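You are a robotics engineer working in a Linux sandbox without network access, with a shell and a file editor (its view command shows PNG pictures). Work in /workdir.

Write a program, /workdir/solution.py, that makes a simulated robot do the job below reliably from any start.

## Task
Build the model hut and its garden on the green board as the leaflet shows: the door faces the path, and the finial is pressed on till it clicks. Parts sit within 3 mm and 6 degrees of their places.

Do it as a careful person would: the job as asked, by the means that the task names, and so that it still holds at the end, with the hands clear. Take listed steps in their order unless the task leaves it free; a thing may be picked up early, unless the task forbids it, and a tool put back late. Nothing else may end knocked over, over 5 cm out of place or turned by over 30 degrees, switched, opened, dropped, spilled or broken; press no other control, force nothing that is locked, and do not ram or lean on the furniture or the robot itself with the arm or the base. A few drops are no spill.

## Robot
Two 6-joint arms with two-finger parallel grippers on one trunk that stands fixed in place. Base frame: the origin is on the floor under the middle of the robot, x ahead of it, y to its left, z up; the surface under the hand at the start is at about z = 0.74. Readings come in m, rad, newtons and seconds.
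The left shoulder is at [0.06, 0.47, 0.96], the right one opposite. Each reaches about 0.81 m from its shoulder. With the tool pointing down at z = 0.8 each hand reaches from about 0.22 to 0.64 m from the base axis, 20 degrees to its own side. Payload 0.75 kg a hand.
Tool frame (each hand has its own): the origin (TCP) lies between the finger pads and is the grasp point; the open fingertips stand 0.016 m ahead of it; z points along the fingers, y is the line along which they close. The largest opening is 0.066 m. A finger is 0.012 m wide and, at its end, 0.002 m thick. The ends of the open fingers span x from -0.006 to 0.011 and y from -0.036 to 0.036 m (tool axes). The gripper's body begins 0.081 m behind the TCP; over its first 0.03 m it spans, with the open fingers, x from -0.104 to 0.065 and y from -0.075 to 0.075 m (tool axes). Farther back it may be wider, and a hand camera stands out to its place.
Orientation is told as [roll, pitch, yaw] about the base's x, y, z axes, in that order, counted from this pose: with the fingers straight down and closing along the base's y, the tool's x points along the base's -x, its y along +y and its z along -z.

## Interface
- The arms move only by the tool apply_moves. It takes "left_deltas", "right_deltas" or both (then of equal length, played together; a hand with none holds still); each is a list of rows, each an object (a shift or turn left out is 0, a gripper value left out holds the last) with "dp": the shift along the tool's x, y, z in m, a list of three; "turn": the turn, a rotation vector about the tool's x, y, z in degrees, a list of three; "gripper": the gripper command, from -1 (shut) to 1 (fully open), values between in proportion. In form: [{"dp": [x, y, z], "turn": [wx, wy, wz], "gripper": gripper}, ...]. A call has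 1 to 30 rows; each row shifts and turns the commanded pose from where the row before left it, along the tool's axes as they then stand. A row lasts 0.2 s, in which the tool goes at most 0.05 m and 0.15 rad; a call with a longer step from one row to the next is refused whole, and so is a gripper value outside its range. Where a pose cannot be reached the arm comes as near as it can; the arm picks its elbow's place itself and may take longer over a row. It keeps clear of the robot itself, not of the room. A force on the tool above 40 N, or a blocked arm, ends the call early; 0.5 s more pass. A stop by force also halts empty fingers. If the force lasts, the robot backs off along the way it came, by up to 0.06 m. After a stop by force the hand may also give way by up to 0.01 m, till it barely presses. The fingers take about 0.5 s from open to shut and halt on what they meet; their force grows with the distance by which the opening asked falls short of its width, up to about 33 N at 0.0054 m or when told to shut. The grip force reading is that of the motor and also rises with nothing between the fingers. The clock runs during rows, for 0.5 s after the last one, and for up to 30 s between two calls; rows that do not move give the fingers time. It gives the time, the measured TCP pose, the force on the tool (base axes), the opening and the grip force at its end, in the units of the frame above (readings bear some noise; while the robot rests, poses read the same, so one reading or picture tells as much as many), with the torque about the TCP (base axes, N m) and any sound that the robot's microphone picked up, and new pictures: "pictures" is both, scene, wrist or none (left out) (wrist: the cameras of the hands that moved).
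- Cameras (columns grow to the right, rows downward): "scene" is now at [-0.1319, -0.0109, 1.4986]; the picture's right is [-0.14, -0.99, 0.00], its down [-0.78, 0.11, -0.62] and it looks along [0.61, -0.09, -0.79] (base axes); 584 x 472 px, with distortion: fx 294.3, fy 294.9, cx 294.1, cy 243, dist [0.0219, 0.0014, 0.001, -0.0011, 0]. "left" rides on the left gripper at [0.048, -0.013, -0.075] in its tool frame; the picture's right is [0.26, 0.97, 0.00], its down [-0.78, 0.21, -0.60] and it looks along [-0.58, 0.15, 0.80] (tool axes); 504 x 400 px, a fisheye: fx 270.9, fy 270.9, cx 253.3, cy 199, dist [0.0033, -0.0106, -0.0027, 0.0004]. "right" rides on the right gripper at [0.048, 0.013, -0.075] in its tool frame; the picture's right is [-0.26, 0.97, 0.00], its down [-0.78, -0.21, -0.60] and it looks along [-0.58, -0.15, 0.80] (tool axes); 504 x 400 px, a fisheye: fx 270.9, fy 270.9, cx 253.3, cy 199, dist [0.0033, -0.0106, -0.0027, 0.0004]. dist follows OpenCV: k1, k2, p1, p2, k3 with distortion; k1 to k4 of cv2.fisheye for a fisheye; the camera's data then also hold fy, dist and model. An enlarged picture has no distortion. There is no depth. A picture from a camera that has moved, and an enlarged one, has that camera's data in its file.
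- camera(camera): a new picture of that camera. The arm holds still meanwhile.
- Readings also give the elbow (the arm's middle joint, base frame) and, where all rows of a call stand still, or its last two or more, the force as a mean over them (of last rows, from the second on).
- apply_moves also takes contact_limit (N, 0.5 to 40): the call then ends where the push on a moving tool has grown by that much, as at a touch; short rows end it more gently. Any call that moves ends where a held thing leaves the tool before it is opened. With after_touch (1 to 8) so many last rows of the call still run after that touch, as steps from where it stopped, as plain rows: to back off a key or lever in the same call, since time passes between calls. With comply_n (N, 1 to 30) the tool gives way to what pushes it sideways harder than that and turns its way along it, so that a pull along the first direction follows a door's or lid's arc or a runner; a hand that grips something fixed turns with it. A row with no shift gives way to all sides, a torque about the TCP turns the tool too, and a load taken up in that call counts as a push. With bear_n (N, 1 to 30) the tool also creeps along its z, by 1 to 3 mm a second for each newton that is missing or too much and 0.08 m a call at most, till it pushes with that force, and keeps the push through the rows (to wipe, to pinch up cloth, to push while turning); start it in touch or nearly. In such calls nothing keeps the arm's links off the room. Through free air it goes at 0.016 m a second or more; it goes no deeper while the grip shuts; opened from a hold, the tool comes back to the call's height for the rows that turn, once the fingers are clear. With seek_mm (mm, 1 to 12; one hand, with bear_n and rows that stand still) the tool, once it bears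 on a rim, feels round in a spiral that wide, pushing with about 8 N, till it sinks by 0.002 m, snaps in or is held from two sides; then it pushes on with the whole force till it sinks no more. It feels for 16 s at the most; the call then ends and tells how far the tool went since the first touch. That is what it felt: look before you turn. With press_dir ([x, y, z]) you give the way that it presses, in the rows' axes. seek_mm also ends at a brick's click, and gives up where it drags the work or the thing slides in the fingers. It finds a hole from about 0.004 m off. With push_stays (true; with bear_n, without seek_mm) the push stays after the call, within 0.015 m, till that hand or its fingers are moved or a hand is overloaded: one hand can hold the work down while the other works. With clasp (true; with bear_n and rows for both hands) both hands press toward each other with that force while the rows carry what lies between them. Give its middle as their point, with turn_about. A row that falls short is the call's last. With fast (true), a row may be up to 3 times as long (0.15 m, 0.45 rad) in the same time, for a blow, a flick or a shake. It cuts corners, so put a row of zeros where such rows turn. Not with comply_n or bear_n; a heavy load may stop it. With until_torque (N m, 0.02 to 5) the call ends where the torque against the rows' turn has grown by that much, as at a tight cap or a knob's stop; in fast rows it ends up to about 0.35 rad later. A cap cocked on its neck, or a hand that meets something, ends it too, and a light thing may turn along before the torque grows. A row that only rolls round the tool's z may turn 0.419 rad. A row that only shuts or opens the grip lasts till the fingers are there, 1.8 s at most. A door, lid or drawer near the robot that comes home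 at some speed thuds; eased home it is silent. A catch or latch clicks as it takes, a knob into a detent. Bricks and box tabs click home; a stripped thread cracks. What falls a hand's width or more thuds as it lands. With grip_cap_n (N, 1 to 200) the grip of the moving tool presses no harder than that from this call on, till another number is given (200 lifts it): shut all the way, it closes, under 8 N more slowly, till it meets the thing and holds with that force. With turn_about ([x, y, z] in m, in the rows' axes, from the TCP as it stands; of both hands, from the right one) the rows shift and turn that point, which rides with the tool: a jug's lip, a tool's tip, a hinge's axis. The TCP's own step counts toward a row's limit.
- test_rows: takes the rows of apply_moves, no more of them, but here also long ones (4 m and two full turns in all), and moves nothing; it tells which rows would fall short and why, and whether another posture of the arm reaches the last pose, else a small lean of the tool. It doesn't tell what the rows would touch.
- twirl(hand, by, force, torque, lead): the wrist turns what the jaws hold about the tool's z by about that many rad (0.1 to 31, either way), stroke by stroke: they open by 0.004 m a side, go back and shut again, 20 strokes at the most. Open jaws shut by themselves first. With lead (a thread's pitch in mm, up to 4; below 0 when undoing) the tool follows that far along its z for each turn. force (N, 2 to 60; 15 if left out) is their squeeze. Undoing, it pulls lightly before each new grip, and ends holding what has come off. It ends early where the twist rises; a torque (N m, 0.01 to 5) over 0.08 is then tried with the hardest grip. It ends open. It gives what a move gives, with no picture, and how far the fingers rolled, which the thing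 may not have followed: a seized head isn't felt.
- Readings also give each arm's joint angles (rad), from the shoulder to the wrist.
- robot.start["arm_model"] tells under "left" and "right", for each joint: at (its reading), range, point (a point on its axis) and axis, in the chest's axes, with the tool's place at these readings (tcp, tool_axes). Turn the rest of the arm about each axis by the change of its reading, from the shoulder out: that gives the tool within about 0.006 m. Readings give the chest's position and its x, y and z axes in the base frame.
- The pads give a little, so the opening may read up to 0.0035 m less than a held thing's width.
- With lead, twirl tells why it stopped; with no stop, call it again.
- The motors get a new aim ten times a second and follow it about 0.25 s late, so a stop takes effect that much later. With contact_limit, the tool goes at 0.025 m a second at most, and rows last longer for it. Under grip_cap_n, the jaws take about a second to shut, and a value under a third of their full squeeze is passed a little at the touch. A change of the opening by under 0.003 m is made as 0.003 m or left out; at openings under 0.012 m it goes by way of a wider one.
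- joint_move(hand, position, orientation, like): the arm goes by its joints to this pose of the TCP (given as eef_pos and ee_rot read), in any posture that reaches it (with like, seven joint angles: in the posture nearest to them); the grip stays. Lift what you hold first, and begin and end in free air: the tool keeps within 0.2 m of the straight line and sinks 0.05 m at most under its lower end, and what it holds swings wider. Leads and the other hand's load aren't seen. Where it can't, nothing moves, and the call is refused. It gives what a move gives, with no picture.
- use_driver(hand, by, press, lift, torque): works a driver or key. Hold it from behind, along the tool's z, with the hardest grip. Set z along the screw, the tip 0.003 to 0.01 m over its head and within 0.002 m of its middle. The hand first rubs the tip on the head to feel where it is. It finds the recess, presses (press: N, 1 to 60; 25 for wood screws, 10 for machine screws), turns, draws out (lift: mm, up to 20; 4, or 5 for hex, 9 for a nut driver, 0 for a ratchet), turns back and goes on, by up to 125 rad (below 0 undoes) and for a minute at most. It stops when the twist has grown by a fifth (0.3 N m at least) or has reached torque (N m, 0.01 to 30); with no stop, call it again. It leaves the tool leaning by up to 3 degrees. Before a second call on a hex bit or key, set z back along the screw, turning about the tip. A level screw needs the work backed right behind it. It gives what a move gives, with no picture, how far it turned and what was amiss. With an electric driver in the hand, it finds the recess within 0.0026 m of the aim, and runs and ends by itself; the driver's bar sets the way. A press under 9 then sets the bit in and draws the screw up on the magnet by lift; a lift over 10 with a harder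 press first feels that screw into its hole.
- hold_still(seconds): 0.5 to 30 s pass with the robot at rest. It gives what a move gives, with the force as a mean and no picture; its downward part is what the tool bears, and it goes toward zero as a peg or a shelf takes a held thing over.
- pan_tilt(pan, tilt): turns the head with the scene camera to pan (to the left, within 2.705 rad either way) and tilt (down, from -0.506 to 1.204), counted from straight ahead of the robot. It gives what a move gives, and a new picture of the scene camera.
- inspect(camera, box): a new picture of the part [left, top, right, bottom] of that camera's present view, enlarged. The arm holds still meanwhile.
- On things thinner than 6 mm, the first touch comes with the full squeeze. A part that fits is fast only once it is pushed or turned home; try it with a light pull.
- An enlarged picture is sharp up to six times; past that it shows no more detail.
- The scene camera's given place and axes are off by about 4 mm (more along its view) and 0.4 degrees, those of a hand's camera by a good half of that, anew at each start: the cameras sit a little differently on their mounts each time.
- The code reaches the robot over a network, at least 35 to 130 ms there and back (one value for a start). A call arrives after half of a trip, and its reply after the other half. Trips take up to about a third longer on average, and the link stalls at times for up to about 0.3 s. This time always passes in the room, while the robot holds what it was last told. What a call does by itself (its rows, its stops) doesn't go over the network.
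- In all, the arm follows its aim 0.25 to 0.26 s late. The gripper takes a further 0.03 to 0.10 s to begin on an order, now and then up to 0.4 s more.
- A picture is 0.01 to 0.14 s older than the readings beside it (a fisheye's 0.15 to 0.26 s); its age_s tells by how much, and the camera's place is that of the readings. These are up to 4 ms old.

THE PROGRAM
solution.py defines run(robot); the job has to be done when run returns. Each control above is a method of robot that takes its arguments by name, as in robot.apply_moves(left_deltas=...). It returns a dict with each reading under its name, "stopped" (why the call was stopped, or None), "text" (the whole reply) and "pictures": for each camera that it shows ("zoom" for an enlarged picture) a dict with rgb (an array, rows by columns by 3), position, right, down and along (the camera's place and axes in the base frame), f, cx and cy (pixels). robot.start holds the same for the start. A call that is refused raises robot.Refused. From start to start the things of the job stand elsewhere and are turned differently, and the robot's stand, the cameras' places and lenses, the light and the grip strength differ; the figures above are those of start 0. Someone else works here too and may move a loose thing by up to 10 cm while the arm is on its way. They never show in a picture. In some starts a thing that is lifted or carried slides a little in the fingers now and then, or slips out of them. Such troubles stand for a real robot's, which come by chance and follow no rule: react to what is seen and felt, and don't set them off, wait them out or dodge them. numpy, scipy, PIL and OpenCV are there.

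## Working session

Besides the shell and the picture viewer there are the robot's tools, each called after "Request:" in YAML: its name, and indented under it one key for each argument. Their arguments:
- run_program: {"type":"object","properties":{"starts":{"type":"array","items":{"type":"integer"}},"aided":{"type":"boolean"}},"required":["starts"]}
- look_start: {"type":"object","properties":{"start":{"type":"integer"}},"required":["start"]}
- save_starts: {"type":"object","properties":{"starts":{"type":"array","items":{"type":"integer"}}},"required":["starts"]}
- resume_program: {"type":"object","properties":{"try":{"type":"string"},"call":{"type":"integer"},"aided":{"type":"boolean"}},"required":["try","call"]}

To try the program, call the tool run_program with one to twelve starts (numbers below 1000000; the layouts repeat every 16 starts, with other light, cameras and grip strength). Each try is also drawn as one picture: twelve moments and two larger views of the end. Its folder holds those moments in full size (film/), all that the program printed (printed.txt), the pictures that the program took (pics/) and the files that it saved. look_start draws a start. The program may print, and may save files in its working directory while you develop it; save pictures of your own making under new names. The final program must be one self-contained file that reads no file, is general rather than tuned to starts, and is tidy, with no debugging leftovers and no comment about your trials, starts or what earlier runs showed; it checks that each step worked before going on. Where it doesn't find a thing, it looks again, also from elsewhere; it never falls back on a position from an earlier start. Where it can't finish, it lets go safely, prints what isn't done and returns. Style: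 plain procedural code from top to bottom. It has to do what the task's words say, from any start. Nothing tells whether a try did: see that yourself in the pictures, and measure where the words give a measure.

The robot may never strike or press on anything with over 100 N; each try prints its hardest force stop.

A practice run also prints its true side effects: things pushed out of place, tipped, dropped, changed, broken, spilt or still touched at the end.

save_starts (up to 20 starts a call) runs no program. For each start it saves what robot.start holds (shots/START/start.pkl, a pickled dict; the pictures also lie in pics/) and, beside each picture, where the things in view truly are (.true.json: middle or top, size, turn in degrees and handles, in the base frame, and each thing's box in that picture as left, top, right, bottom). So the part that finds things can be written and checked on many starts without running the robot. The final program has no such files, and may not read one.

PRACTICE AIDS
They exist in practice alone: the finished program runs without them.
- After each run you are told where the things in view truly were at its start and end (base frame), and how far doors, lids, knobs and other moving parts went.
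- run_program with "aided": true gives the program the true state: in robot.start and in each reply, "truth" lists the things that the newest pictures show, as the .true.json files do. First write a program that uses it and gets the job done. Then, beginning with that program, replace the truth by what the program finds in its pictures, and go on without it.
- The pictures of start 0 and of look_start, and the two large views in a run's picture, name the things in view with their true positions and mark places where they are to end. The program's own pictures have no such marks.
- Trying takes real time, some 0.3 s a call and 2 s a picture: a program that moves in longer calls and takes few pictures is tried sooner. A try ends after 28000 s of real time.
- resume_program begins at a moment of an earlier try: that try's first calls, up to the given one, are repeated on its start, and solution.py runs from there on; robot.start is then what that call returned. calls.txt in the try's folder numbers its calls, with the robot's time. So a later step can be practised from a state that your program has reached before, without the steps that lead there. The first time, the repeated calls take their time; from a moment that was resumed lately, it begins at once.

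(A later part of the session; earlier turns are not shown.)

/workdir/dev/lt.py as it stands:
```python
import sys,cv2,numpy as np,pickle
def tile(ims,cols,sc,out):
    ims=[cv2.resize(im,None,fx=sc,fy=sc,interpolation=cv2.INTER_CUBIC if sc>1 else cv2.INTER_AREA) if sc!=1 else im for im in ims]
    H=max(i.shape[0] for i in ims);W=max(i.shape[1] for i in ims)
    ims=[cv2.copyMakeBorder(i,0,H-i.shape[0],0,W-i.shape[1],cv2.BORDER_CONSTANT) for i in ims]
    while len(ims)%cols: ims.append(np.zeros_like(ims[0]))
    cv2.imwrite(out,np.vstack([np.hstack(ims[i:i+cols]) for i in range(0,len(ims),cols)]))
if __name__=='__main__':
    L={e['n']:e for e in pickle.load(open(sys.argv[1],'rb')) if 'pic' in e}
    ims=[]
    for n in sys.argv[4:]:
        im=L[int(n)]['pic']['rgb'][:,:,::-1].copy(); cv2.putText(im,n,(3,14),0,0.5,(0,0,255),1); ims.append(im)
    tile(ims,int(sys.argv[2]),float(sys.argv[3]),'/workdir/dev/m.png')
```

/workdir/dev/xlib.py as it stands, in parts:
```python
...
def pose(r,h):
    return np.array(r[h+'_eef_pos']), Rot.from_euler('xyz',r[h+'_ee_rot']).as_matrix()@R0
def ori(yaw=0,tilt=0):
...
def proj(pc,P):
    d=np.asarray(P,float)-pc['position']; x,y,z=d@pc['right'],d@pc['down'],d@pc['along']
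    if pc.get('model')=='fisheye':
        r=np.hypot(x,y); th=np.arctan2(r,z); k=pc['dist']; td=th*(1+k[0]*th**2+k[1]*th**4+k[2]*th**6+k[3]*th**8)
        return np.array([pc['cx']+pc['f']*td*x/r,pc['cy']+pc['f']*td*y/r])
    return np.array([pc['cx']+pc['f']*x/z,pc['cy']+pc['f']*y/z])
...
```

View /workdir/dev/m.png

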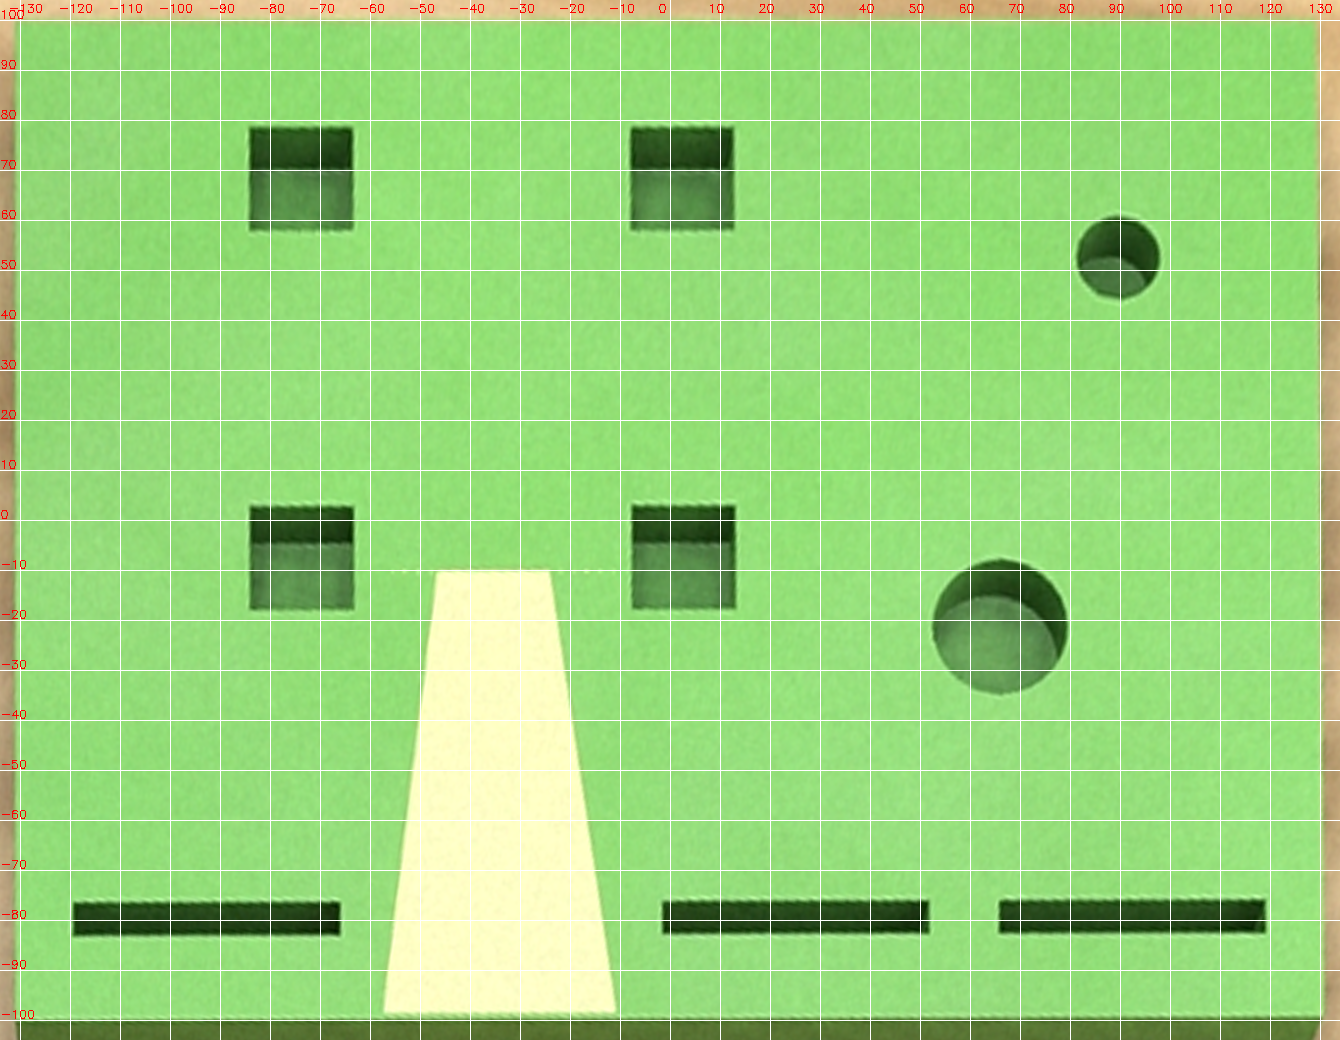

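```bash
mkdir -p /workdir/src; cd /workdir; cat > src/a_geom.py <<'E'
"""Builds the model hut and its garden with two soft arms, guided by their cameras."""
import cv2
import numpy as np
from scipy.spatial import ConvexHull
from scipy.spatial.transform import Rotation

MM = 0.001
DEG = np.pi / 180
UP = np.array([0.0, 0.0, 1.0])
TABLE_Z = 0.74


# ---------------------------------------------------------------- poses

def rot_x(a):
    return np.array([[1, 0, 0], [0, np.cos(a), -np.sin(a)], [0, np.sin(a), np.cos(a)]])


def rot_y(a):
    return np.array([[np.cos(a), 0, np.sin(a)], [0, 1, 0], [-np.sin(a), 0, np.cos(a)]])


def rot_z(a):
    return np.array([[np.cos(a), -np.sin(a), 0], [np.sin(a), np.cos(a), 0], [0, 0, 1]])


def pose(place=(0, 0, 0), turn=None):
    T = np.eye(4)
    T[:3, 3] = place
    if turn is not None:
        T[:3, :3] = turn
    return T


def inverse(T):
    return pose(-T[:3, :3].T @ T[:3, 3], T[:3, :3].T)


def carry(T, points):
    return np.asarray(points) @ T[:3, :3].T + T[:3, 3]


def turn_of(vector):
    return cv2.Rodrigues(np.asarray(vector, float))[0]


def vector_of(turn):
    return Rotation.from_matrix(turn).as_rotvec()


def step_pose(step):
    return pose(step[:3], turn_of(step[3:]))


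def step_of(T):
    return np.concatenate([T[:3, 3], vector_of(T[:3, :3])])


def shifted(T, shift):
    return pose(T[:3, 3] + shift, T[:3, :3])


def heading(T):
    return np.arctan2(T[1, 0], T[0, 0])


def lean(T):
    return np.arccos(np.clip(T[2, 2], -1, 1))


def wrapped(angle, period=2 * np.pi):
    return (angle + period / 2) % period - period / 2


def length(v):
    return np.linalg.norm(v, axis=-1)


def unit(v):
    return v / (length(v)[..., None] + 1e-12)


# ---------------------------------------------------------------- solids (sizes in mm)

def hull(corners, stuff, flat=False):
    """A convex solid. A flat one is a mark on a face: a hole, a path."""
    corners = np.array(corners, float) * MM
    planes = []
    for plane in ConvexHull(corners).equations:
        if not any(np.allclose(plane, other, atol=1e-6) for other in planes):
            planes.append(plane)
    planes = np.array(planes)
    on = np.abs(corners @ planes[:, :3].T + planes[:, 3]) < 1e-7
    edges = []
    for i in range(len(planes)):
        for j in range(i):
            ends = corners[on[:, i] & on[:, j]]
            if len(ends) == 2 and (not flat or max(planes[i, 2], planes[j, 2]) > 0.99):
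                edges.append([ends[0], ends[1], planes[i, :3], planes[j, :3]])
    middle = corners.mean(0)
    return {'planes': planes[np.arange(8) % len(planes)], 'edges': np.array(edges), 'stuff': stuff, 'flat': flat,
            'corners': corners, 'middle': middle, 'reach': length(corners - middle).max()}


def box(x, y, z, stuff, flat=False):
    return hull([(a, b, c) for a in x for b in y for c in z], stuff, flat)


def span(middle, width):
    return middle - width / 2, middle + width / 2


def turned(profile, stuff, at=(0, 0), flat=False):
    """A round solid from its outline [(radius, height), ...], as a list of cone slices."""
    profile = np.array(profile, float) * MM
    at = np.array(at, float) * MM
    sides = unit(np.diff(profile, axis=0)[:, ::-1] * [1, -1])
    slices = []
    for i in range(len(sides)):
        (r0, z0), (r1, z1) = profile[i], profile[i + 1]
        rings = [(r1, z1, sides[i], sides[i + 1] if i + 1 < len(sides) else np.array([0.0, 1.0]))]
        if i == 0 and not flat:
            rings.append((r0, z0, sides[0], np.array([0.0, -1.0])))
        slices.append({'cone': np.array([at[0], at[1], r0, z0, r1, z1]), 'rings': rings, 'side': sides[i],
                       'stuff': stuff, 'flat': flat, 'middle': np.array([at[0], at[1], (z0 + z1) / 2]),
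                       'reach': np.hypot(max(r0, r1), (z1 - z0) / 2)})
    return slices


def body(name, solids=(), T=None, parent=None):
    """A rigid thing; T is its pose in its parent, or in the room if it has none."""
    return {'name': name, 'solids': list(solids), 'T': np.eye(4) if T is None else T, 'parent': parent}


def placed(thing):
    return thing['T'] if thing['parent'] is None else placed(thing['parent']) @ thing['T']


def attach(thing, parent):
    T = placed(thing)
    thing['parent'] = parent
    thing['T'] = T if parent is None else inverse(placed(parent)) @ T


def rides_on(thing, other):
    return thing is other or (thing['parent'] is not None and rides_on(thing['parent'], other))
E
cat > src/b_kit.py <<'E'


# ---------------------------------------------------------------- the kit

COLOURS = {'table': (215, 180, 135), 'lawn': (125, 195, 105), 'hole': (52, 92, 48), 'path': (245, 222, 165),
           'bark': (112, 66, 46), 'holder': (190, 140, 98), 'wall': (210, 175, 55), 'white': (205, 200, 190),
           'pane': (95, 130, 160), 'tile': (198, 90, 62), 'peg': (220, 170, 112), 'blue': (72, 120, 200),
           'gold': (215, 160, 45), 'fir': (55, 135, 82), 'leaf': (100, 190, 70), 'dark': (42, 40, 40)}
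STUFFS = list(COLOURS)

HUT = (-35.0, 30.0)
POST_HOLES = [(HUT[0] + a, HUT[1] + b) for a in (-38, 38) for b in (-38, 38)]
FENCE_SLOTS = [(-92.5, -80.0), (25.0, -80.0), (92.5, -80.0)]
TREE_HOLE = (90.0, 52.0)
BARREL_HOLE = (66.0, -22.0)


def board_solids():
    top = (20, 20.05)
    solids = [box(span(0, 260), span(0, 200), (0, 20), 'lawn')]
    solids += [box(span(x, 21), span(y, 21), top, 'hole', True) for x, y in POST_HOLES]
    solids += [box(span(x, 53), span(y, 7), top, 'hole', True) for x, y in FENCE_SLOTS]
    solids += turned([(8.5, 20), (8.5, 20.05)], 'hole', TREE_HOLE, True)
    solids += turned([(13.5, 20), (13.5, 20.05)], 'hole', BARREL_HOLE, True)
    path = [(-58, -99), (-12, -99), (-24, -10), (-46, -10)]
    return solids + [hull([(x, y, z) for x, y in path for z in top], 'path', True)]


def post_solids():
    ridges = [box(span(x, 6.5), span(y, 6.5), (0, 80), 'bark') for x in (-6.75, 6.75) for y in (-6.75, 6.75)]
    return ridges + [box(span(0, 11), span(0, 11), (0, 79.98), 'bark')]


def wall_solids(kind):
    """A wall runs along its x; its outer face looks along -y."""
    solids = [box(span(0, 64), span(0, 6), (0, 70), 'wall')]
    if kind == 'door':
        solids.append(box(span(0, 24), (-4.5, -3), (0, 42), 'bark'))
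    if kind == 'window':
        solids.append(box(span(0, 24), (-4.5, -3), (28, 52), 'white'))
        solids += [box(span(x, 9), (-4.6, -4.5), span(z, 9), 'pane') for x in (-5.5, 5.5) for z in (34.5, 45.5)]
    return solids


def fence_solids():
    solids = [box(span(0, 52), span(0, 6), (0, 14), 'white'), box(span(0, 50), span(0, 3), (24, 29), 'white')]
    for x in (-21, -7, 7, 21):
        outline = [(x - 4.5, 14), (x + 4.5, 14), (x + 4.5, 36), (x, 42), (x - 4.5, 36)]
        solids.append(hull([(a, y, z) for a, z in outline for y in (-3, 3)], 'white'))
    return solids


SHAPES = {
    'post': post_solids(),
    'door wall': wall_solids('door'),
    'window wall': wall_solids('window'),
    'plain wall': wall_solids('plain'),
    'fence': fence_solids(),
    'barrel': turned([(13, 0), (13, 41), (12, 42)], 'blue'),
    'finial': turned([(11, 0), (11, 14), (9, 20), (4, 24), (1, 30)], 'gold'),
    'large roof': turned([(70, 6), (63, 28)], 'tile') + turned([(12, 28), (12, 41), (11, 42)], 'peg'),
    'medium roof': turned([(64, 0), (50, 20)], 'tile') + turned([(12, 20), (12, 33), (11, 34)], 'peg'),
    'small roof': turned([(50, 0), (12, 24)], 'tile') + turned([(6, 24), (6, 37), (5, 38)], 'peg'),
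    'trunk': turned([(8, 0), (8, 55)], 'bark') + turned([(4, 55), (4, 94), (3, 95)], 'peg'),
    'wide crown': turned([(22, 0), (28, 7), (28, 15), (20, 24)], 'fir'),
    'small crown': turned([(14, 0), (19, 5), (20, 12), (17, 20), (10, 27), (2, 29)], 'leaf'),
}

# The rack tray: x runs along the rows, y from the barrel's end to the posts.
RACK = ([('post', x, 125) for x in (-90, -30, 30, 90)]
        + [('window wall', -55, 60), ('plain wall', 55, 60), ('window wall', -55, -5), ('door wall', 55, -5)]
        + [('fence', x, -70) for x in (-83, 0, 83)] + [('barrel', -55, -125), ('finial', 55, -125)])
TRAY_FLOOR = 4.0


def rack_solids():
    solids = [box(span(0, 212), span(125, 32), (4, 16), 'holder')]
    solids += [box(span(x, 22), span(125, 22), (16, 16.05), 'bark', True) for kind, x, _ in RACK if kind == 'post']
    for kind, x, y in RACK:
        if 'wall' in kind or kind == 'fence':
            half = 26 if kind == 'fence' else 32
            for side in (-1, 1):
                solids.append(box(span(x + side * (half + 3), 4), span(y, 8), (4, 14), 'holder'))
                solids += [box(span(x + side * (half - 1), 12), span(y + face * 6, 4), (4, 14), 'holder')
                           for face in (-1, 1)]
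    return solids


def stand_solids():
    return [box(span(0, 36), span(0, 36), (0, 12), 'holder')]
E
cat > src/c_see.py <<'E'


# ---------------------------------------------------------------- cameras

def given_pose(picture):
    axes = np.array([picture['right'], picture['down'], picture['along']], float).T
    u, _, v = np.linalg.svd(axes)
    return pose(picture['position'], u @ v)


def make_view(picture, camera):
    rgb = np.asarray(picture['rgb'], np.float32)
    return {'camera': camera, 'rgb': rgb, 'log': np.log(cv2.GaussianBlur(rgb, (0, 0), 0.7) + 10),
            'focal': np.array([picture['f'], picture.get('fy', picture['f'])]),
            'centre': np.array([picture['cx'], picture['cy']]), 'lens': picture.get('model'),
            'dist': picture.get('dist'), 'size': np.array(rgb.shape[1::-1]), 'hidden': np.zeros(rgb.shape[:2], np.uint8)}


def bend(view, x, y, z):
    """Camera coordinates to the picture plane, with the lens's distortion."""
    k = view['dist']
    if view['lens'] == 'fisheye':
        r = np.hypot(x, y) + 1e-12
        a = np.arctan2(r, z)
        b = np.minimum(a, 1.3) ** 2
        scale = a * (1 + b * (k[0] + b * (k[1] + b * (k[2] + b * k[3])))) / r
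        return np.stack([x * scale, y * scale], -1)
    z = np.maximum(z, 1e-3)
    x, y = x / z, y / z
    if view['lens'] == 'radial':
        b = x * x + y * y
        scale = 1 + b * (k[0] + b * (k[1] + b * k[4]))
        x, y = (x * scale + 2 * k[2] * x * y + k[3] * (b + 2 * x * x),
                y * scale + k[2] * (b + 2 * y * y) + 2 * k[3] * x * y)
    return np.stack([x, y], -1)


def pixels(view, points):
    local = carry(inverse(placed(view['camera'])), points)
    return bend(view, local[..., 0], local[..., 1], local[..., 2]) * view['focal'] + view['centre']


def rays(view, spots):
    want = (np.asarray(spots, float) - view['centre']) / view['focal']
    flat = want.copy()
    for _ in range(1 if view['lens'] is None else 5):
        if view['lens'] == 'fisheye':
            a = length(flat)[..., None] + 1e-12
            local = np.concatenate([flat * np.sin(a) / a, np.cos(a)], -1)
        else:
            local = np.concatenate([flat, np.ones_like(flat[..., :1])], -1)
        flat = flat + want - bend(view, local[..., 0], local[..., 1], local[..., 2])
    return unit(local) @ placed(view['camera'])[:3, :3].T


def on_level(view, spots, z):
    eye, way = placed(view['camera'])[:3, 3], rays(view, spots)
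    return eye + way * ((z - eye[2]) / way[..., 2])[..., None]


def sample(image, spots):
    spots = np.asarray(spots, np.float32)
    grid = spots.reshape(len(spots), -1, 2)
    found = cv2.remap(image, grid, None, cv2.INTER_LINEAR, borderMode=cv2.BORDER_REPLICATE)
    return found.reshape(spots.shape[:-1] + image.shape[2:])


def in_sight(view, spots, margin=3):
    inside = np.all((spots > margin) & (spots < view['size'] - 1 - margin), -1)
    return inside & (sample(view['hidden'], spots) == 0)


# ---------------------------------------------------------------- what a camera should see

def cast(things, eye, ways):
    """For each ray: the distance to the first solid, its stuff and its normal there."""
    far = np.full(len(ways), 9.0)
    stuff = np.zeros(len(ways), int)
    normal = np.tile(UP, (len(ways), 1))
    for thing in things:
        T = placed(thing)
        start, local = carry(inverse(T), eye), ways @ T[:3, :3]
        for solid in thing['solids']:
            to = solid['middle'] - start
            along = local @ to
            near = np.flatnonzero((to @ to - along ** 2 < solid['reach'] ** 2) & (along > -solid['reach']))
            if len(near) == 0:
                continue
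            way = local[near] + 1e-12
            t, hit, face = cast_hull(solid, start, way) if 'planes' in solid else cast_cone(solid, start, way)
            hit &= (t > 0) & (t < far[near])
            far[near[hit]] = t[hit]
            stuff[near[hit]] = STUFFS.index(solid['stuff'])
            normal[near[hit]] = face[hit] @ T[:3, :3].T
    return far, stuff, normal


def cast_hull(solid, start, way):
    planes = solid['planes']
    rate = way @ planes[:, :3].T
    t = -(planes[:, :3] @ start + planes[:, 3]) / rate
    entering = np.where(rate < 0, t, -9.0)
    first = entering.max(1)
    return first, first < np.where(rate >= 0, t, 9.0).min(1), planes[entering.argmax(1), :3]


def cast_cone(solid, start, way):
    x, y, r0, z0, r1, z1 = solid['cone']
    slope = (r1 - r0) / (z1 - z0)
    off, r = start[:2] - (x, y), r0 + slope * (start[2] - z0)
    ends = np.sort((np.array([z0, z1]) - start[2]) / way[:, 2:], 1)
    a = (way[:, :2] ** 2).sum(1) - (slope * way[:, 2]) ** 2
    b = way[:, :2] @ off - slope * way[:, 2] * r
    c = off @ off - r * r
    cap = a * ends[:, 0] ** 2 + 2 * b * ends[:, 0] + c <= 0
    root = b * b - a * c
    t = np.where(cap, ends[:, 0], (-b - np.sqrt(np.abs(root))) / a)
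    side = unit(np.column_stack([unit(off + t[:, None] * way[:, :2]), np.full(len(t), -slope)]))
    return t, cap | ((root >= 0) & (t >= ends[:, 0]) & (t <= ends[:, 1])), np.where(cap[:, None], -np.sign(way[:, 2:]) * UP, side)


def edge_points(solid, eye, spacing):
    """Points on a solid's edges and outline: rows of (point, tangent, one normal, the other normal)."""
    rows = [np.zeros((0, 4, 3))]
    lines = list(solid.get('edges', []))
    if 'cone' in solid:
        x, y, r0, z0, r1, z1 = solid['cone']
        for r, z, one, other in solid['rings']:
            count = int(np.clip(2 * np.pi * r / spacing, 12, 120))
            a = (np.arange(count) + 0.5) * 2 * np.pi / count
            out = np.column_stack([np.cos(a), np.sin(a), 0 * a])
            rows.append(np.stack([out * r + (x, y, z), np.cross(UP, out), out * one[0] + UP * one[1],
                                  out * other[0] + UP * other[1]], 1))
        off = eye[:2] - (x, y)
        graze = (r0 + (r1 - r0) / (z1 - z0) * (eye[2] - z0)) / (length(off) + 1e-9)
        if abs(graze) < 1 and not solid['flat']:
            for a in np.arctan2(off[1], off[0]) + np.arccos(graze) * np.array([-1, 1]):
                out = np.array([np.cos(a), np.sin(a), 0])
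                lines.append([out * r0 + (x, y, z0), out * r1 + (x, y, z1), -out, out])
    for a, b, one, other in lines:
        count = int(np.clip(np.round(length(b - a) / spacing), 0, 40))
        part = np.empty((count, 4, 3))
        part[:, 0] = a + np.outer((np.arange(count) + 0.5) / max(count, 1), b - a)
        part[:, 1:] = unit(b - a), one, other
        rows.append(part)
    return np.concatenate(rows)


TONE = np.array([[0.577, 0.577, 0.577], [1.77, -1.77, 0.0], [1.02, 1.02, -2.04]])
TONES = np.log(np.array([COLOURS[name] for name in STUFFS]) + 10.0) @ TONE.T


def expected_edges(view, things, others=(), spacing=7.0):
    """The edges of the things that this view should show, with the change of colour across each."""
    eye = placed(view['camera'])[:3, 3]
    local, owner, own, flat = [], [], [], []
    for index, thing in enumerate(things):
        from_eye = carry(inverse(placed(thing)), eye)
        for solid in thing['solids']:
            gap = spacing * max(length(solid['middle'] - from_eye), 0.05) / view['focal'][0]
            rows = edge_points(solid, from_eye, gap)
            local.append(rows)
            owner += [index] * len(rows)
            own += [STUFFS.index(solid['stuff'])] * len(rows)
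            flat += [solid['flat']] * len(rows)
    local, owner, own, flat = np.concatenate(local), np.array(owner, int), np.array(own, int), np.array(flat, bool)
    poses = np.array([placed(thing) for thing in things])[owner]
    world = np.einsum('nij,nkj->nki', poses[:, :3, :3], local)
    points = world[:, 0] + poses[:, :3, 3]
    facing = np.einsum('nki,ni->nk', world[:, 2:], unit(eye - points))
    crease = (facing.min(1) > 0) & ~flat
    sharp = (world[:, 2] * world[:, 3]).sum(1) < 0.85
    spots = pixels(view, points)
    run = pixels(view, points + 1e-4 * world[:, 1]) - spots
    keep = (facing.max(1) > 0) & (sharp | ~crease) & in_sight(view, spots)
    keep &= length(run) > 0.2e-4 * view['focal'][0] / length(points - eye)
    keep = np.flatnonzero(keep)
    across = unit(run[keep])[:, ::-1] * (1, -1)
    probes = spots[keep, None] + across[:, None] * np.array([-2.6, -0.8, 0, 0.8, 2.6])[:, None]
    far, stuff, normal = cast(list(things) + list(others), eye, rays(view, probes).reshape(-1, 3))
    far, stuff, normal = far.reshape(-1, 5), stuff.reshape(-1, 5), normal.reshape(-1, 5, 3)
    good = (far[:, 2] > length(points[keep] - eye) - 0.7 * MM) & (stuff[:, 0] == stuff[:, 1]) & (stuff[:, 3] == stuff[:, 4])
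    good &= (stuff[:, 1] == own[keep]) | (stuff[:, 3] == own[keep])
    coloured = stuff[:, 1] != stuff[:, 3]
    plain = ((normal[:, 0] * normal[:, 1]).sum(1) > 0.9) & ((normal[:, 3] * normal[:, 4]).sum(1) > 0.9)
    good &= np.where(coloured, ~crease[keep], plain & ((normal[:, 1] * normal[:, 3]).sum(1) < 0.85))
    change = np.where(coloured[:, None], TONES[stuff[:, 3]] - TONES[stuff[:, 1]], [1.0, 0, 0])
    keep = keep[good]
    return {'view': view, 'things': list(things), 'owner': owner[keep], 'local': local[keep, 0], 'across': across[good],
            'change': change[good], 'coloured': coloured[good]}


# ---------------------------------------------------------------- fitting poses to edges

def edge_places(edges):
    poses = np.array([placed(thing) for thing in edges['things']])[edges['owner']]
    return np.einsum('nij,nj->ni', poses[:, :3, :3], edges['local']) + poses[:, :3, 3]


def edge_motion(edges, loose):
    """Where the edge points lie in the picture, and how each freedom of the loose things moves them."""
    view, points = edges['view'], edge_places(edges)
    spots = pixels(view, points)
    slope = np.stack([pixels(view, points + 1e-5 * axis) - spots for axis in np.eye(3)], -1) / 1e-5
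    motion = np.zeros((len(points), 2, 6 * len(loose)))
    for k, (thing, _) in enumerate(loose):
        moved = np.array([rides_on(other, thing) for other in edges['things']], float)[edges['owner']]
        moved = moved - rides_on(view['camera'], thing)
        T = placed(thing)
        swing = np.cross(T[:3, :3].T[None], (points - T[:3, 3])[:, None]).transpose(0, 2, 1)
        motion[:, :, 6 * k:6 * k + 6] = moved[:, None, None] * np.concatenate([slope @ T[:3, :3], slope @ swing], -1)
    return spots, motion


def likeness(found, change, coloured):
    """From 0 to 1: how well the change of colour found across an edge suits the one expected."""
    strength = length(found) + 1e-6
    suit = (found * unit(change)).sum(-1) / strength
    suit = np.where(coloured, np.maximum(suit, 0), np.abs(suit))
    due = np.where(coloured, 0.3 * length(change) + 0.05, 0.2)
    return suit ** 3 * (1 - np.exp(-(strength / due) ** 2))


def match(edges, spots, reach):
    """Seeks each edge across its expected place; gives the offsets in pixels and how sure each is."""
    view, across = edges['view'], edges['across']
    steps = np.arange(-reach - 2, reach + 2.01, 0.5)
    line = spots[:, None] + across[:, None] * steps[:, None]
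    side = across[:, None, ::-1] * (1.5, -1.5)
    logs = (sample(view['log'], line - side) + sample(view['log'], line) + sample(view['log'], line + side)) / 3
    tones, bright = logs @ TONE.T, np.exp(logs)
    like = likeness(tones[:, 6:] - tones[:, :-6], edges['change'][:, None], edges['coloured'][:, None])[:, 1:-1]
    sharp = length(bright[:, 4:-2] - bright[:, 2:-4])
    peak = (sharp[:, 1:-1] >= sharp[:, :-2]) & (sharp[:, 1:-1] > sharp[:, 2:]) & in_sight(view, line[:, 4:-4])
    steep = np.sqrt(sharp[:, 1:-1] / (sharp[:, 1:-1].max(1, keepdims=True) + 1e-6))
    best = (like * peak * steep * np.exp(-0.7 * (steps[4:-4] / reach) ** 2)).argmax(1)
    n = np.arange(len(best))
    a, b, c = sharp[n, best], sharp[n, best + 1], sharp[n, best + 2]
    return steps[4:-4][best] + np.clip(0.25 * (a - c) / (a - 2 * b + c - 1e-9), -0.25, 0.25), (like * peak)[n, best]


def spread_of(loose):
    """A matrix that turns unit noise into steps of the loose things."""
    spread = np.zeros((6 * len(loose), 6 * len(loose)))
    for k, (_, doubt) in enumerate(loose):
        spread[6 * k:6 * k + 6, 6 * k:6 * k + 6] = doubt
    return spread


def doubt(shift, turn, about=(0, 0, 0)):
    """How far a thing may be off along and about its own axes (mm, degrees), turning about a point of it."""
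    spread = np.diag(np.concatenate([np.broadcast_to(shift, 3) * MM, np.broadcast_to(turn, 3) * DEG]))
    spread[:3, 3:] = np.cross(about, np.eye(3)).T @ spread[3:, 3:]
    return spread


def nudge(loose, homes, step):
    for k, (thing, _) in enumerate(loose):
        thing['T'] = homes[k] @ step_pose(step[6 * k:6 * k + 6])


def search(groups, loose, tries=500):
    """Random search, coarse to fine, for the poses that lay the colour edges best on the pictures."""
    random = np.random.default_rng(1)
    spread, sets = spread_of(loose), []
    for edges in groups:
        spots, motion = edge_motion(edges, loose)
        motion = motion @ spread
        pick = random.permutation(np.flatnonzero(edges['coloured'] & (np.abs(motion).max((1, 2)) > 0.3)))[:220]
        if len(pick):
            sets.append((edges, pick, spots[pick], motion[pick]))
    if not sets:
        return
    middle, shape = np.zeros(len(spread)), np.eye(len(spread))
    for level in range(6):
        noise = random.standard_normal((tries * (3 if level == 0 else 1), len(spread)))
        noise[0] = 0
        guesses = middle + noise @ shape.T
        score = -0.15 * (guesses ** 2).sum(1)
        for edges, pick, spots, motion in sets:
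            view, across = edges['view'], edges['across'][pick]
            scatter = np.median(length(np.einsum('ni,nij->nj', across, motion @ shape)))
            width = float(np.clip(0.4 * scatter, 1.5, 7.0))
            tones = (cv2.GaussianBlur(view['log'], (0, 0), 0.5 * width) @ TONE.T).astype(np.float32)
            at = spots + (guesses @ motion.reshape(-1, len(spread)).T).reshape(len(guesses), -1, 2)
            found = sample(tones, at + across * width) - sample(tones, at - across * width)
            suit = np.clip((found * edges['change'][pick]).sum(-1) / (length(edges['change'][pick]) ** 2 + 0.02), 0, 1)
            suit *= likeness(found, edges['change'][pick], True)
            score += np.where(in_sight(view, at), suit, 0.15).sum(1)
        best = guesses[np.argsort(-score)[:tries // 16]]
        middle = 0.5 * (best[0] + best.mean(0))
        shape = np.linalg.cholesky(np.cov(best.T) + 0.08 * shape @ shape.T)
    nudge(loose, [thing['T'] for thing, _ in loose], spread @ middle)


def fit(views, things, loose, others=(), rough=True, spacing=7.0):
    """Moves the loose things (and the cameras on them) till the edges of the things lie on the pictures.

    loose lists (thing, doubt). Gives, by each thing's id, the share of its colour edges found and their number."""
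    homes, spread = [thing['T'] for thing, _ in loose], spread_of(loose)
    if rough:
        search([expected_edges(view, things, others, 1.5 * spacing) for view in views], loose)
    now = np.concatenate([step_of(inverse(home) @ thing['T']) for home, (thing, _) in zip(homes, loose)])
    guess = np.linalg.lstsq(spread, now, rcond=1e-9)[0]
    for stage, reach in enumerate((5.0, 3.0, 2.0, 1.5)):
        if stage % 2 == 0:
            groups = [edges for edges in (expected_edges(view, things, others, spacing) for view in views) if len(edges['owner'])]
        rows, misses, trust = [np.zeros((0, len(spread)))], [np.zeros(0)], [np.zeros(0)]
        for edges in groups:
            spots, motion = edge_motion(edges, loose)
            edges['miss'], edges['like'] = match(edges, spots, reach)
            rows.append(np.einsum('ni,nij->nj', edges['across'], motion) @ spread)
            misses.append(edges['miss'])
            trust.append(edges['like'] * np.where(edges['coloured'], 1.0, 0.4 * (stage > 1)))
        rows, misses, trust = np.concatenate(rows), np.concatenate(misses), np.concatenate(trust)
        step = np.zeros(len(spread))
        for scale in reach * np.array([0.6, 0.45, 0.3, 0.3]):
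            weight = 0.6 * trust / (1 + ((misses - rows @ step) / scale) ** 2) ** 1.5
            normal = rows.T @ (rows * weight[:, None]) + np.eye(len(spread))
            step = np.linalg.solve(normal, rows.T @ (weight * misses) - guess)
        guess = guess + step
        nudge(loose, homes, spread @ guess)
    result = {'spread': spread @ np.linalg.cholesky(np.linalg.inv(normal)), 'groups': groups}
    for index, thing in enumerate(things):
        found = [np.zeros(0)] + [(edges['like'] > 0.3)[edges['coloured'] & (edges['owner'] == index)] for edges in groups]
        found = np.concatenate(found)
        result[id(thing)] = (found.sum() / max(len(found), 1), len(found))
    return result
E
cat > dev/dv.py <<'E'
import sys,glob,pickle,time
for f in sorted(glob.glob('/workdir/src/[a-y]_*.py')): exec(compile(open(f).read(),f,'exec'))
sys.path.insert(0,'/workdir/dev')
from lt import tile
np.set_printoptions(linewidth=200,suppress=True,precision=2)
def overlay(view,groups,sc=1.5,label=''):
    im=cv2.resize(np.clip(view['rgb'][:,:,::-1],0,255).astype(np.uint8),None,fx=sc,fy=sc,interpolation=cv2.INTER_CUBIC)
    cs,_=cv2.findContours(cv2.resize(view['hidden'],None,fx=sc,fy=sc,interpolation=0),cv2.RETR_LIST,cv2.CHAIN_APPROX_SIMPLE)
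    cv2.drawContours(im,cs,-1,(255,128,0),1)
    for e in groups:
        if e['view'] is not view or not len(e['owner']): continue
        sp=pixels(view,edge_places(e))
        like=e.get('like',np.ones(len(sp)))
        for p,l,c in zip(sp,like,e['coloured']):
            col=((255,0,0) if c else (255,255,0)) if l>0.3 else ((0,0,255) if c else (255,0,255))
            cv2.circle(im,tuple((((p+0.5)*sc-0.5)*16).astype(int)),14,col,-1,cv2.LINE_AA,4)
    cv2.putText(im,label,(3,16),0,0.55,(0,0,255),2)
    return im
def fmt(v,p=1): return '['+' '.join(('%.'+str(p)+'f')%x for x in np.ravel(v))+']'
def sd(T):
    s=step_of(T); return fmt(s[:3]*1e3)+'mm '+fmt(s[3:]/DEG,2)+'deg'
def start0():
    board=body('board',board_solids(),pose((0.44,-0.047,0.74),rot_z(-86*DEG)))
    rack=body('rack',rack_solids(),pose((0.395,0.255,0.74),rot_z(-90*DEG)))
    parts=[body(k,SHAPES[k],pose(np.array([x,y,4])*MM),rack) for k,x,y in RACK]
    for k,x,y in [('large roof',0.476,-0.301),('medium roof',0.312,-0.317),('small roof',0.296,-0.456),('trunk',0.538,-0.434),('wide crown',0.406,-0.452),('small crown',0.482,-0.441)]:
        parts.append(body(k,SHAPES[k],pose((x,y,0.744),rot_z(-83*DEG))))
    stand=body('stand',stand_solids(),pose((0.538,-0.434,0.744),rot_z(-83*DEG)))
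    return board,rack,stand,parts
E
cat > dev/t1.py <<'E'
exec(open('/workdir/dev/dv.py').read())
L={e['n']:e for e in pickle.load(open('/workdir/runs/005_start0/log.pkl','rb')) if 'pic' in e}
board,rack,stand,parts=start0()
cam=body('head',T=given_pose(L[3]['pic']))
views=[make_view(L[n]['pic'],cam) for n in range(3,17)]
things=[board,rack,stand]+parts
t=time.time()
r=fit(views,things,[(cam,doubt(4,0.4)),(board,doubt((1,1,0),(0,0,0.5)))])
print(time.time()-t,sd(inverse(given_pose(L[3]['pic']))@cam['T']),sd(board['T']))
print([(t['name'],round(r[id(t)][0],2),r[id(t)][1]) for t in things])
tile([overlay(v,r['groups'],1.1) for v in [views[i] for i in (1,2,3,4,5,6,7,8,9)]],3,1,'/workdir/dev/m.png')
E
python3 dev/t1.py
```

```text
4.3402063846588135 [-0.7 6.0 7.5]mm [0.52 0.18 0.54]deg [439.4 -47.8 740.0]mm [0.00 0.00 -86.36]deg
[('board', np.float64(0.9), 1277), ('rack', np.float64(0.46), 992), ('stand', np.float64(0.85), 78), ('post', np.float64(0.87), 94), ('post', np.float64(0.98), 205), ('post', np.float64(0.96), 188), ('post', np.float64(0.98), 102), ('window wall', np.float64(0.76), 461), ('plain wall', np.float64(0.54), 256), ('window wall', np.float64(0.72), 432), ('door wall', np.float64(0.54), 378), ('fence', np.float64(0.56), 93), ('fence', np.float64(0.59), 254), ('fence', np.float64(0.53), 186), ('barrel', np.float64(0.62), 68), ('finial', np.float64(0.07), 57), ('large roof', np.float64(0.39), 335), ('medium roof', np.float64(0.91), 253), ('small roof', np.float64(0.91), 159), ('trunk', np.float64(0.8), 127), ('wide crown', np.float64(0.37), 146), ('small crown', np.float64(0.81), 68)]
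```

View /workdir/dev/m.png

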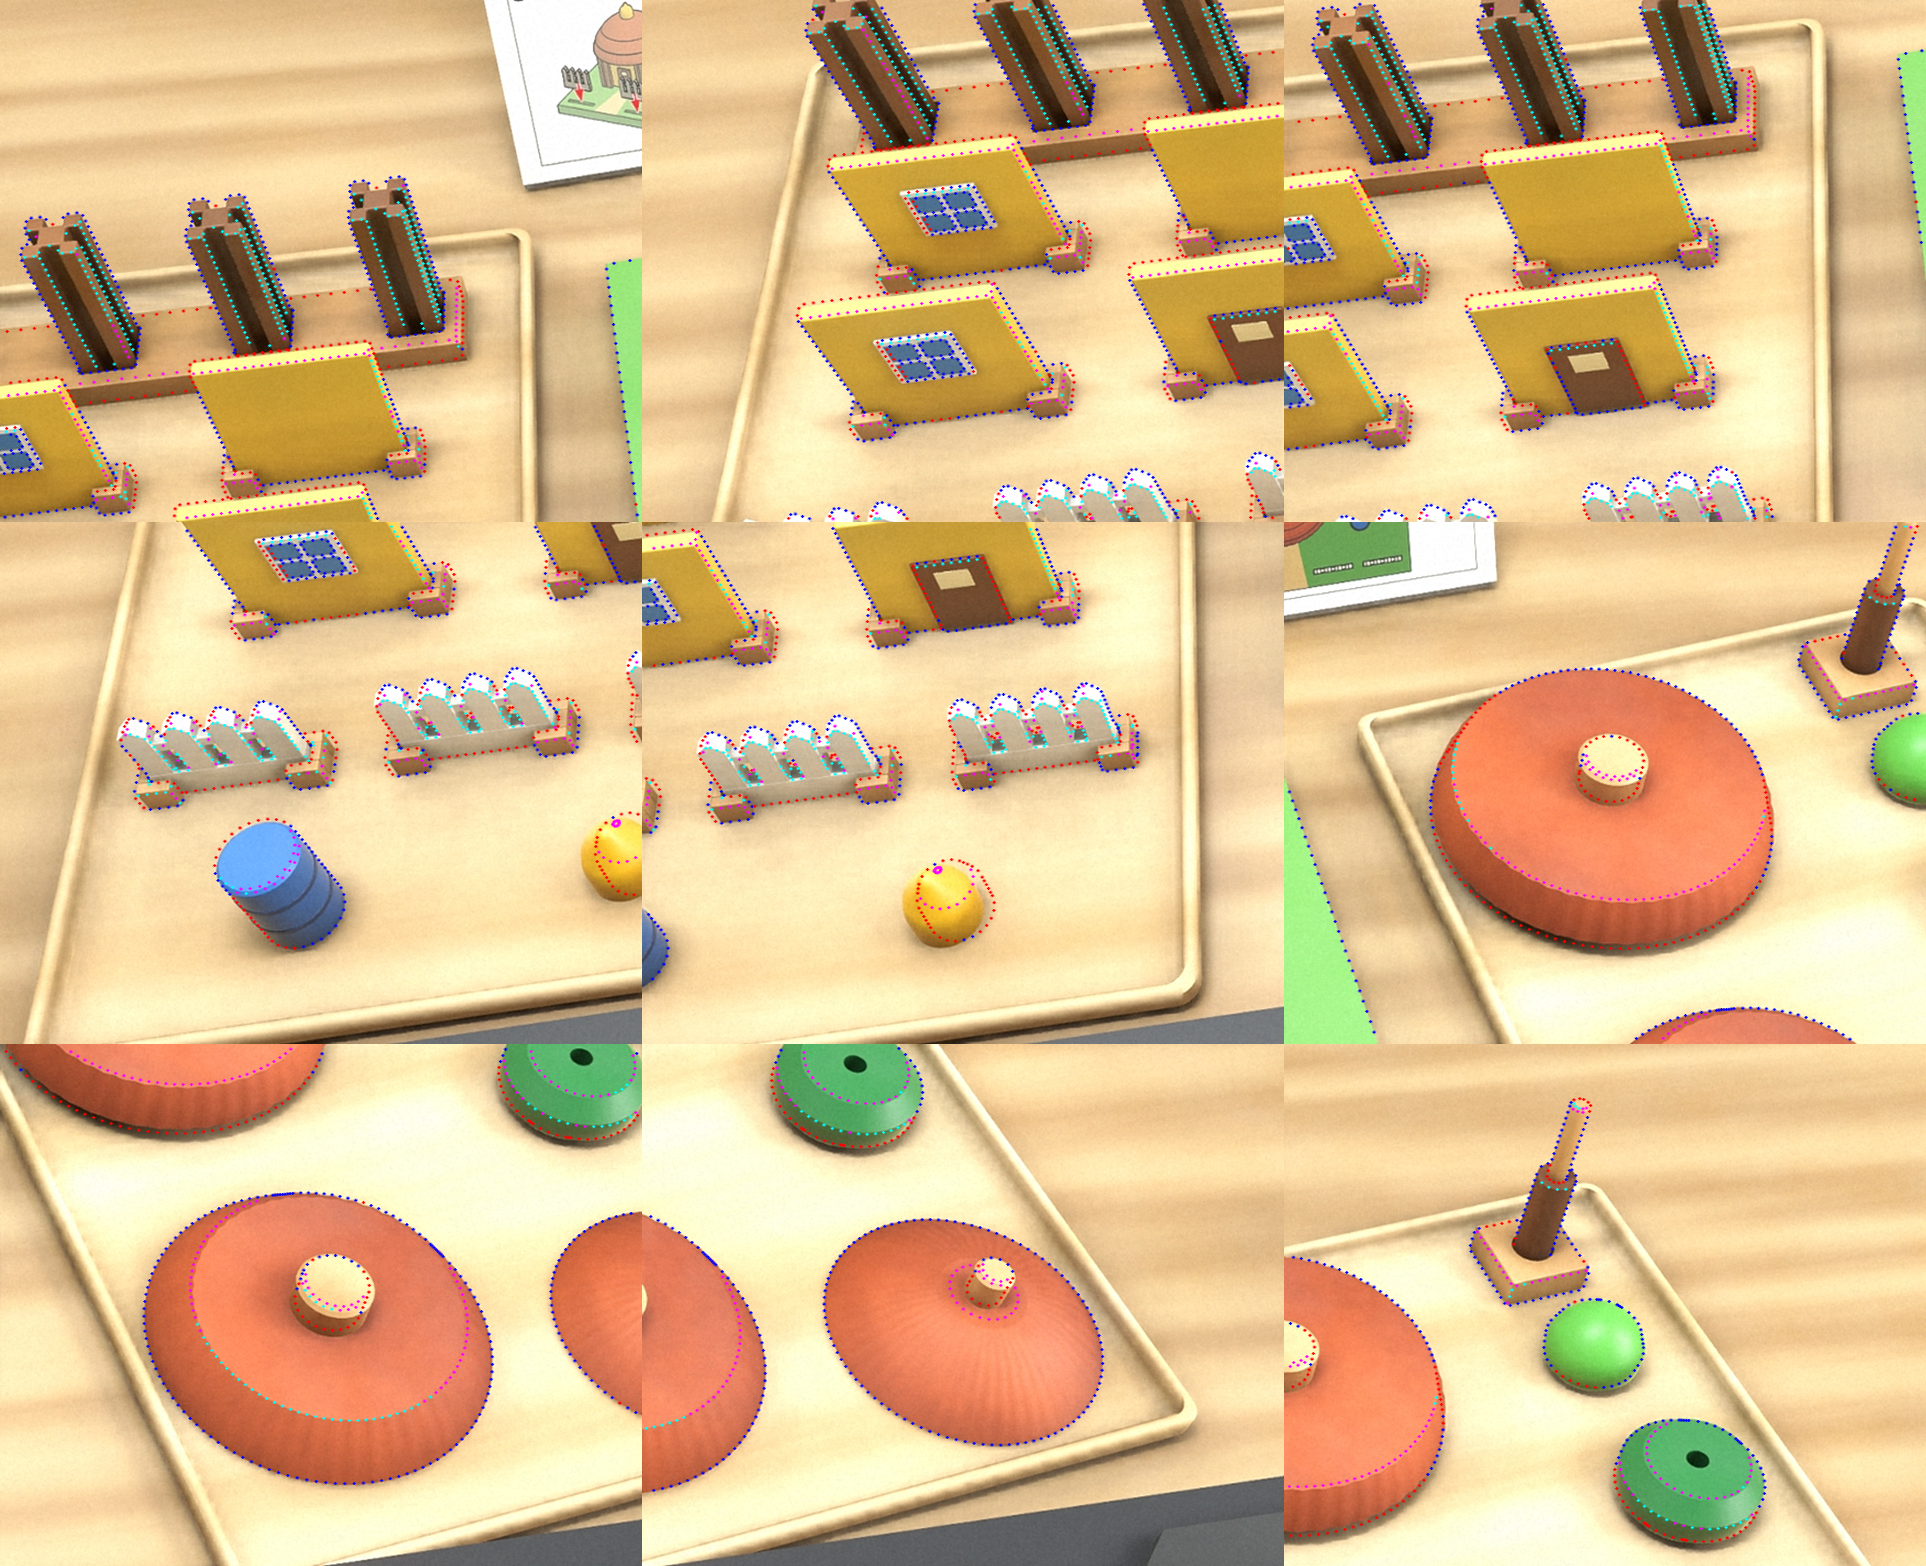

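```bash
cd /workdir; cat > dev/t2.py <<'E'
exec(open('/workdir/dev/dv.py').read())
L={e['n']:e for e in pickle.load(open('/workdir/runs/005_start0/log.pkl','rb')) if 'pic' in e}
def rd(r,h): return pose(r[h+'_eef_pos'],Rotation.from_euler('xyz',r[h+'_ee_rot']).as_matrix()@np.diag([-1.,1,-1]))
def rect(e,h,plane,val,ar,br,S,step):
    T=rd(e['r'],h); cam=body('c',T=inverse(T)@given_pose(e['pic'])); v=make_view(e['pic'],cam)
    A,B=np.meshgrid(np.arange(ar[0],ar[1],1/S),np.arange(br[0],br[1],1/S))
    P=np.stack([A,A*0+val,B] if plane=='y' else [A*0+val,A,B],-1)*MM
    im=sample(v['rgb'],pixels(v,P)); im=(255*(im/255)**0.5).astype(np.uint8)[:,:,::-1].copy()
    o=im.copy()
    for x in range(ar[0],ar[1],step): cv2.line(o,(int((x-ar[0])*S),0),(int((x-ar[0])*S),3000),(0,255,255),1); cv2.putText(im,str(x),(int((x-ar[0])*S)-8,12),0,0.35,(0,0,255))
    for y in range(br[0],br[1],step): cv2.line(o,(0,int((y-br[0])*S)),(3000,int((y-br[0])*S)),(0,255,255),1); cv2.putText(im,str(y),(0,int((y-br[0])*S)+4),0,0.35,(0,0,255))
    return cv2.addWeighted(im,0.75,o,0.25,0)
ims=[rect(L[104],'right','y',s*33,(-40,40),(-80,30),6,10) for s in(-1,1)]
ims+=[rect(L[98],'right','y',40,(-120,80),(-240,40),2.4,20),rect(L[101],'right','x',0,(-100,100),(-240,40),2.4,20)]
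tile(ims,4,1,'/workdir/dev/m.png')
E
python3 dev/t2.py
```

```text
(no output)
```

View /workdir/dev/m.png

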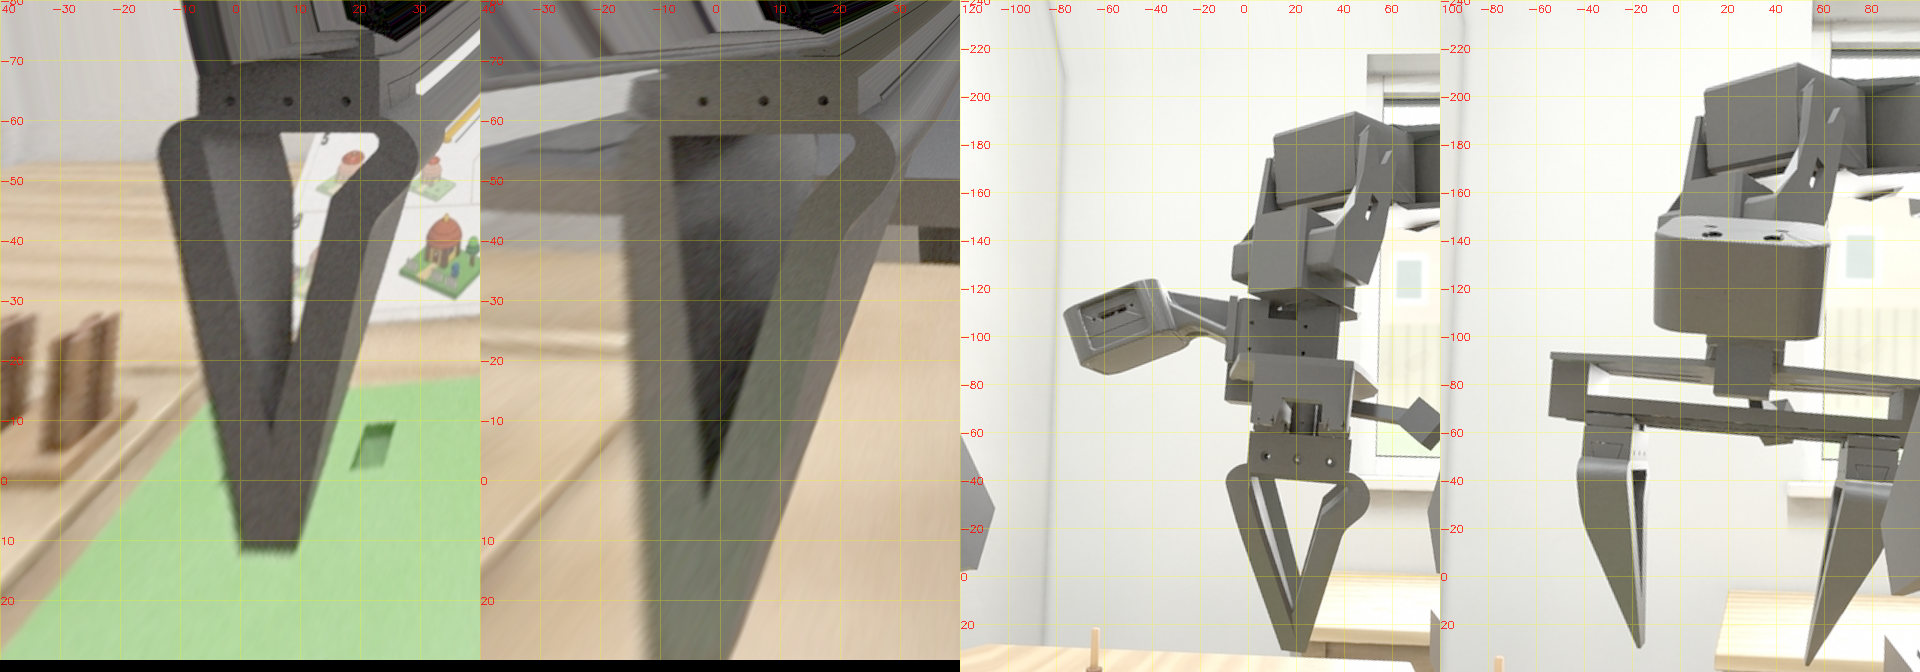

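```bash
cd /workdir; python3 - <<'E'
exec(open('/workdir/dev/dv.py').read())
L={e['n']:e for e in pickle.load(open('/workdir/runs/005_start0/log.pkl','rb')) if 'pic' in e}
ims=[]
for n in [105,108,111,114,117,120]:
    im=(255*(L[n]['pic']['rgb']/255)**0.6).astype(np.uint8)[:,:,::-1].copy()
    g=cv2.GaussianBlur(L[n]['pic']['rgb'].max(2),(0,0),0.8)
    m=(g<105).astype(np.uint8); m=cv2.morphologyEx(m,cv2.MORPH_OPEN,np.ones((2,2)))
    cs,_=cv2.findContours(m,cv2.RETR_EXTERNAL,cv2.CHAIN_APPROX_NONE)
    for c in cs:
        if cv2.contourArea(c)>5000:
            a=cv2.approxPolyDP(c,2.0,True)[:,0]
            print(n,L[n]['r']['right_gripper_width'],[tuple(map(int,p)) for p in a if 1<p[0]<502 and 1<p[1]<300])
            for p in a: cv2.circle(im,tuple(map(int,p)),2,(0,0,255),-1)
    ims.append(im)
tile(ims,3,1,'/workdir/dev/m.png')
E
```

```text
105 0.066 [(73, 251), (66, 252), (92, 293), (92, 287)]
105 0.066 [(399, 170), (402, 218)]
108 0.05 [(108, 242), (127, 283)]
108 0.05 [(357, 180), (355, 184), (361, 227)]
111 0.033 [(148, 233), (135, 237), (164, 271)]
111 0.033 [(311, 191), (317, 203), (320, 240), (319, 190)]
114 0.017 [(185, 224), (178, 225), (200, 263)]
114 0.017 [(272, 201), (271, 206), (291, 266), (290, 278), (488, 265), (485, 261), (287, 202)]
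117 0.006 [(211, 217), (202, 220), (225, 257)]
117 0.006 [(244, 208), (430, 276), (427, 272), (292, 221), (249, 207)]
120 0.0 [(477, 299), (458, 278), (447, 272), (436, 272), (386, 285), (385, 280), (227, 212)]
```

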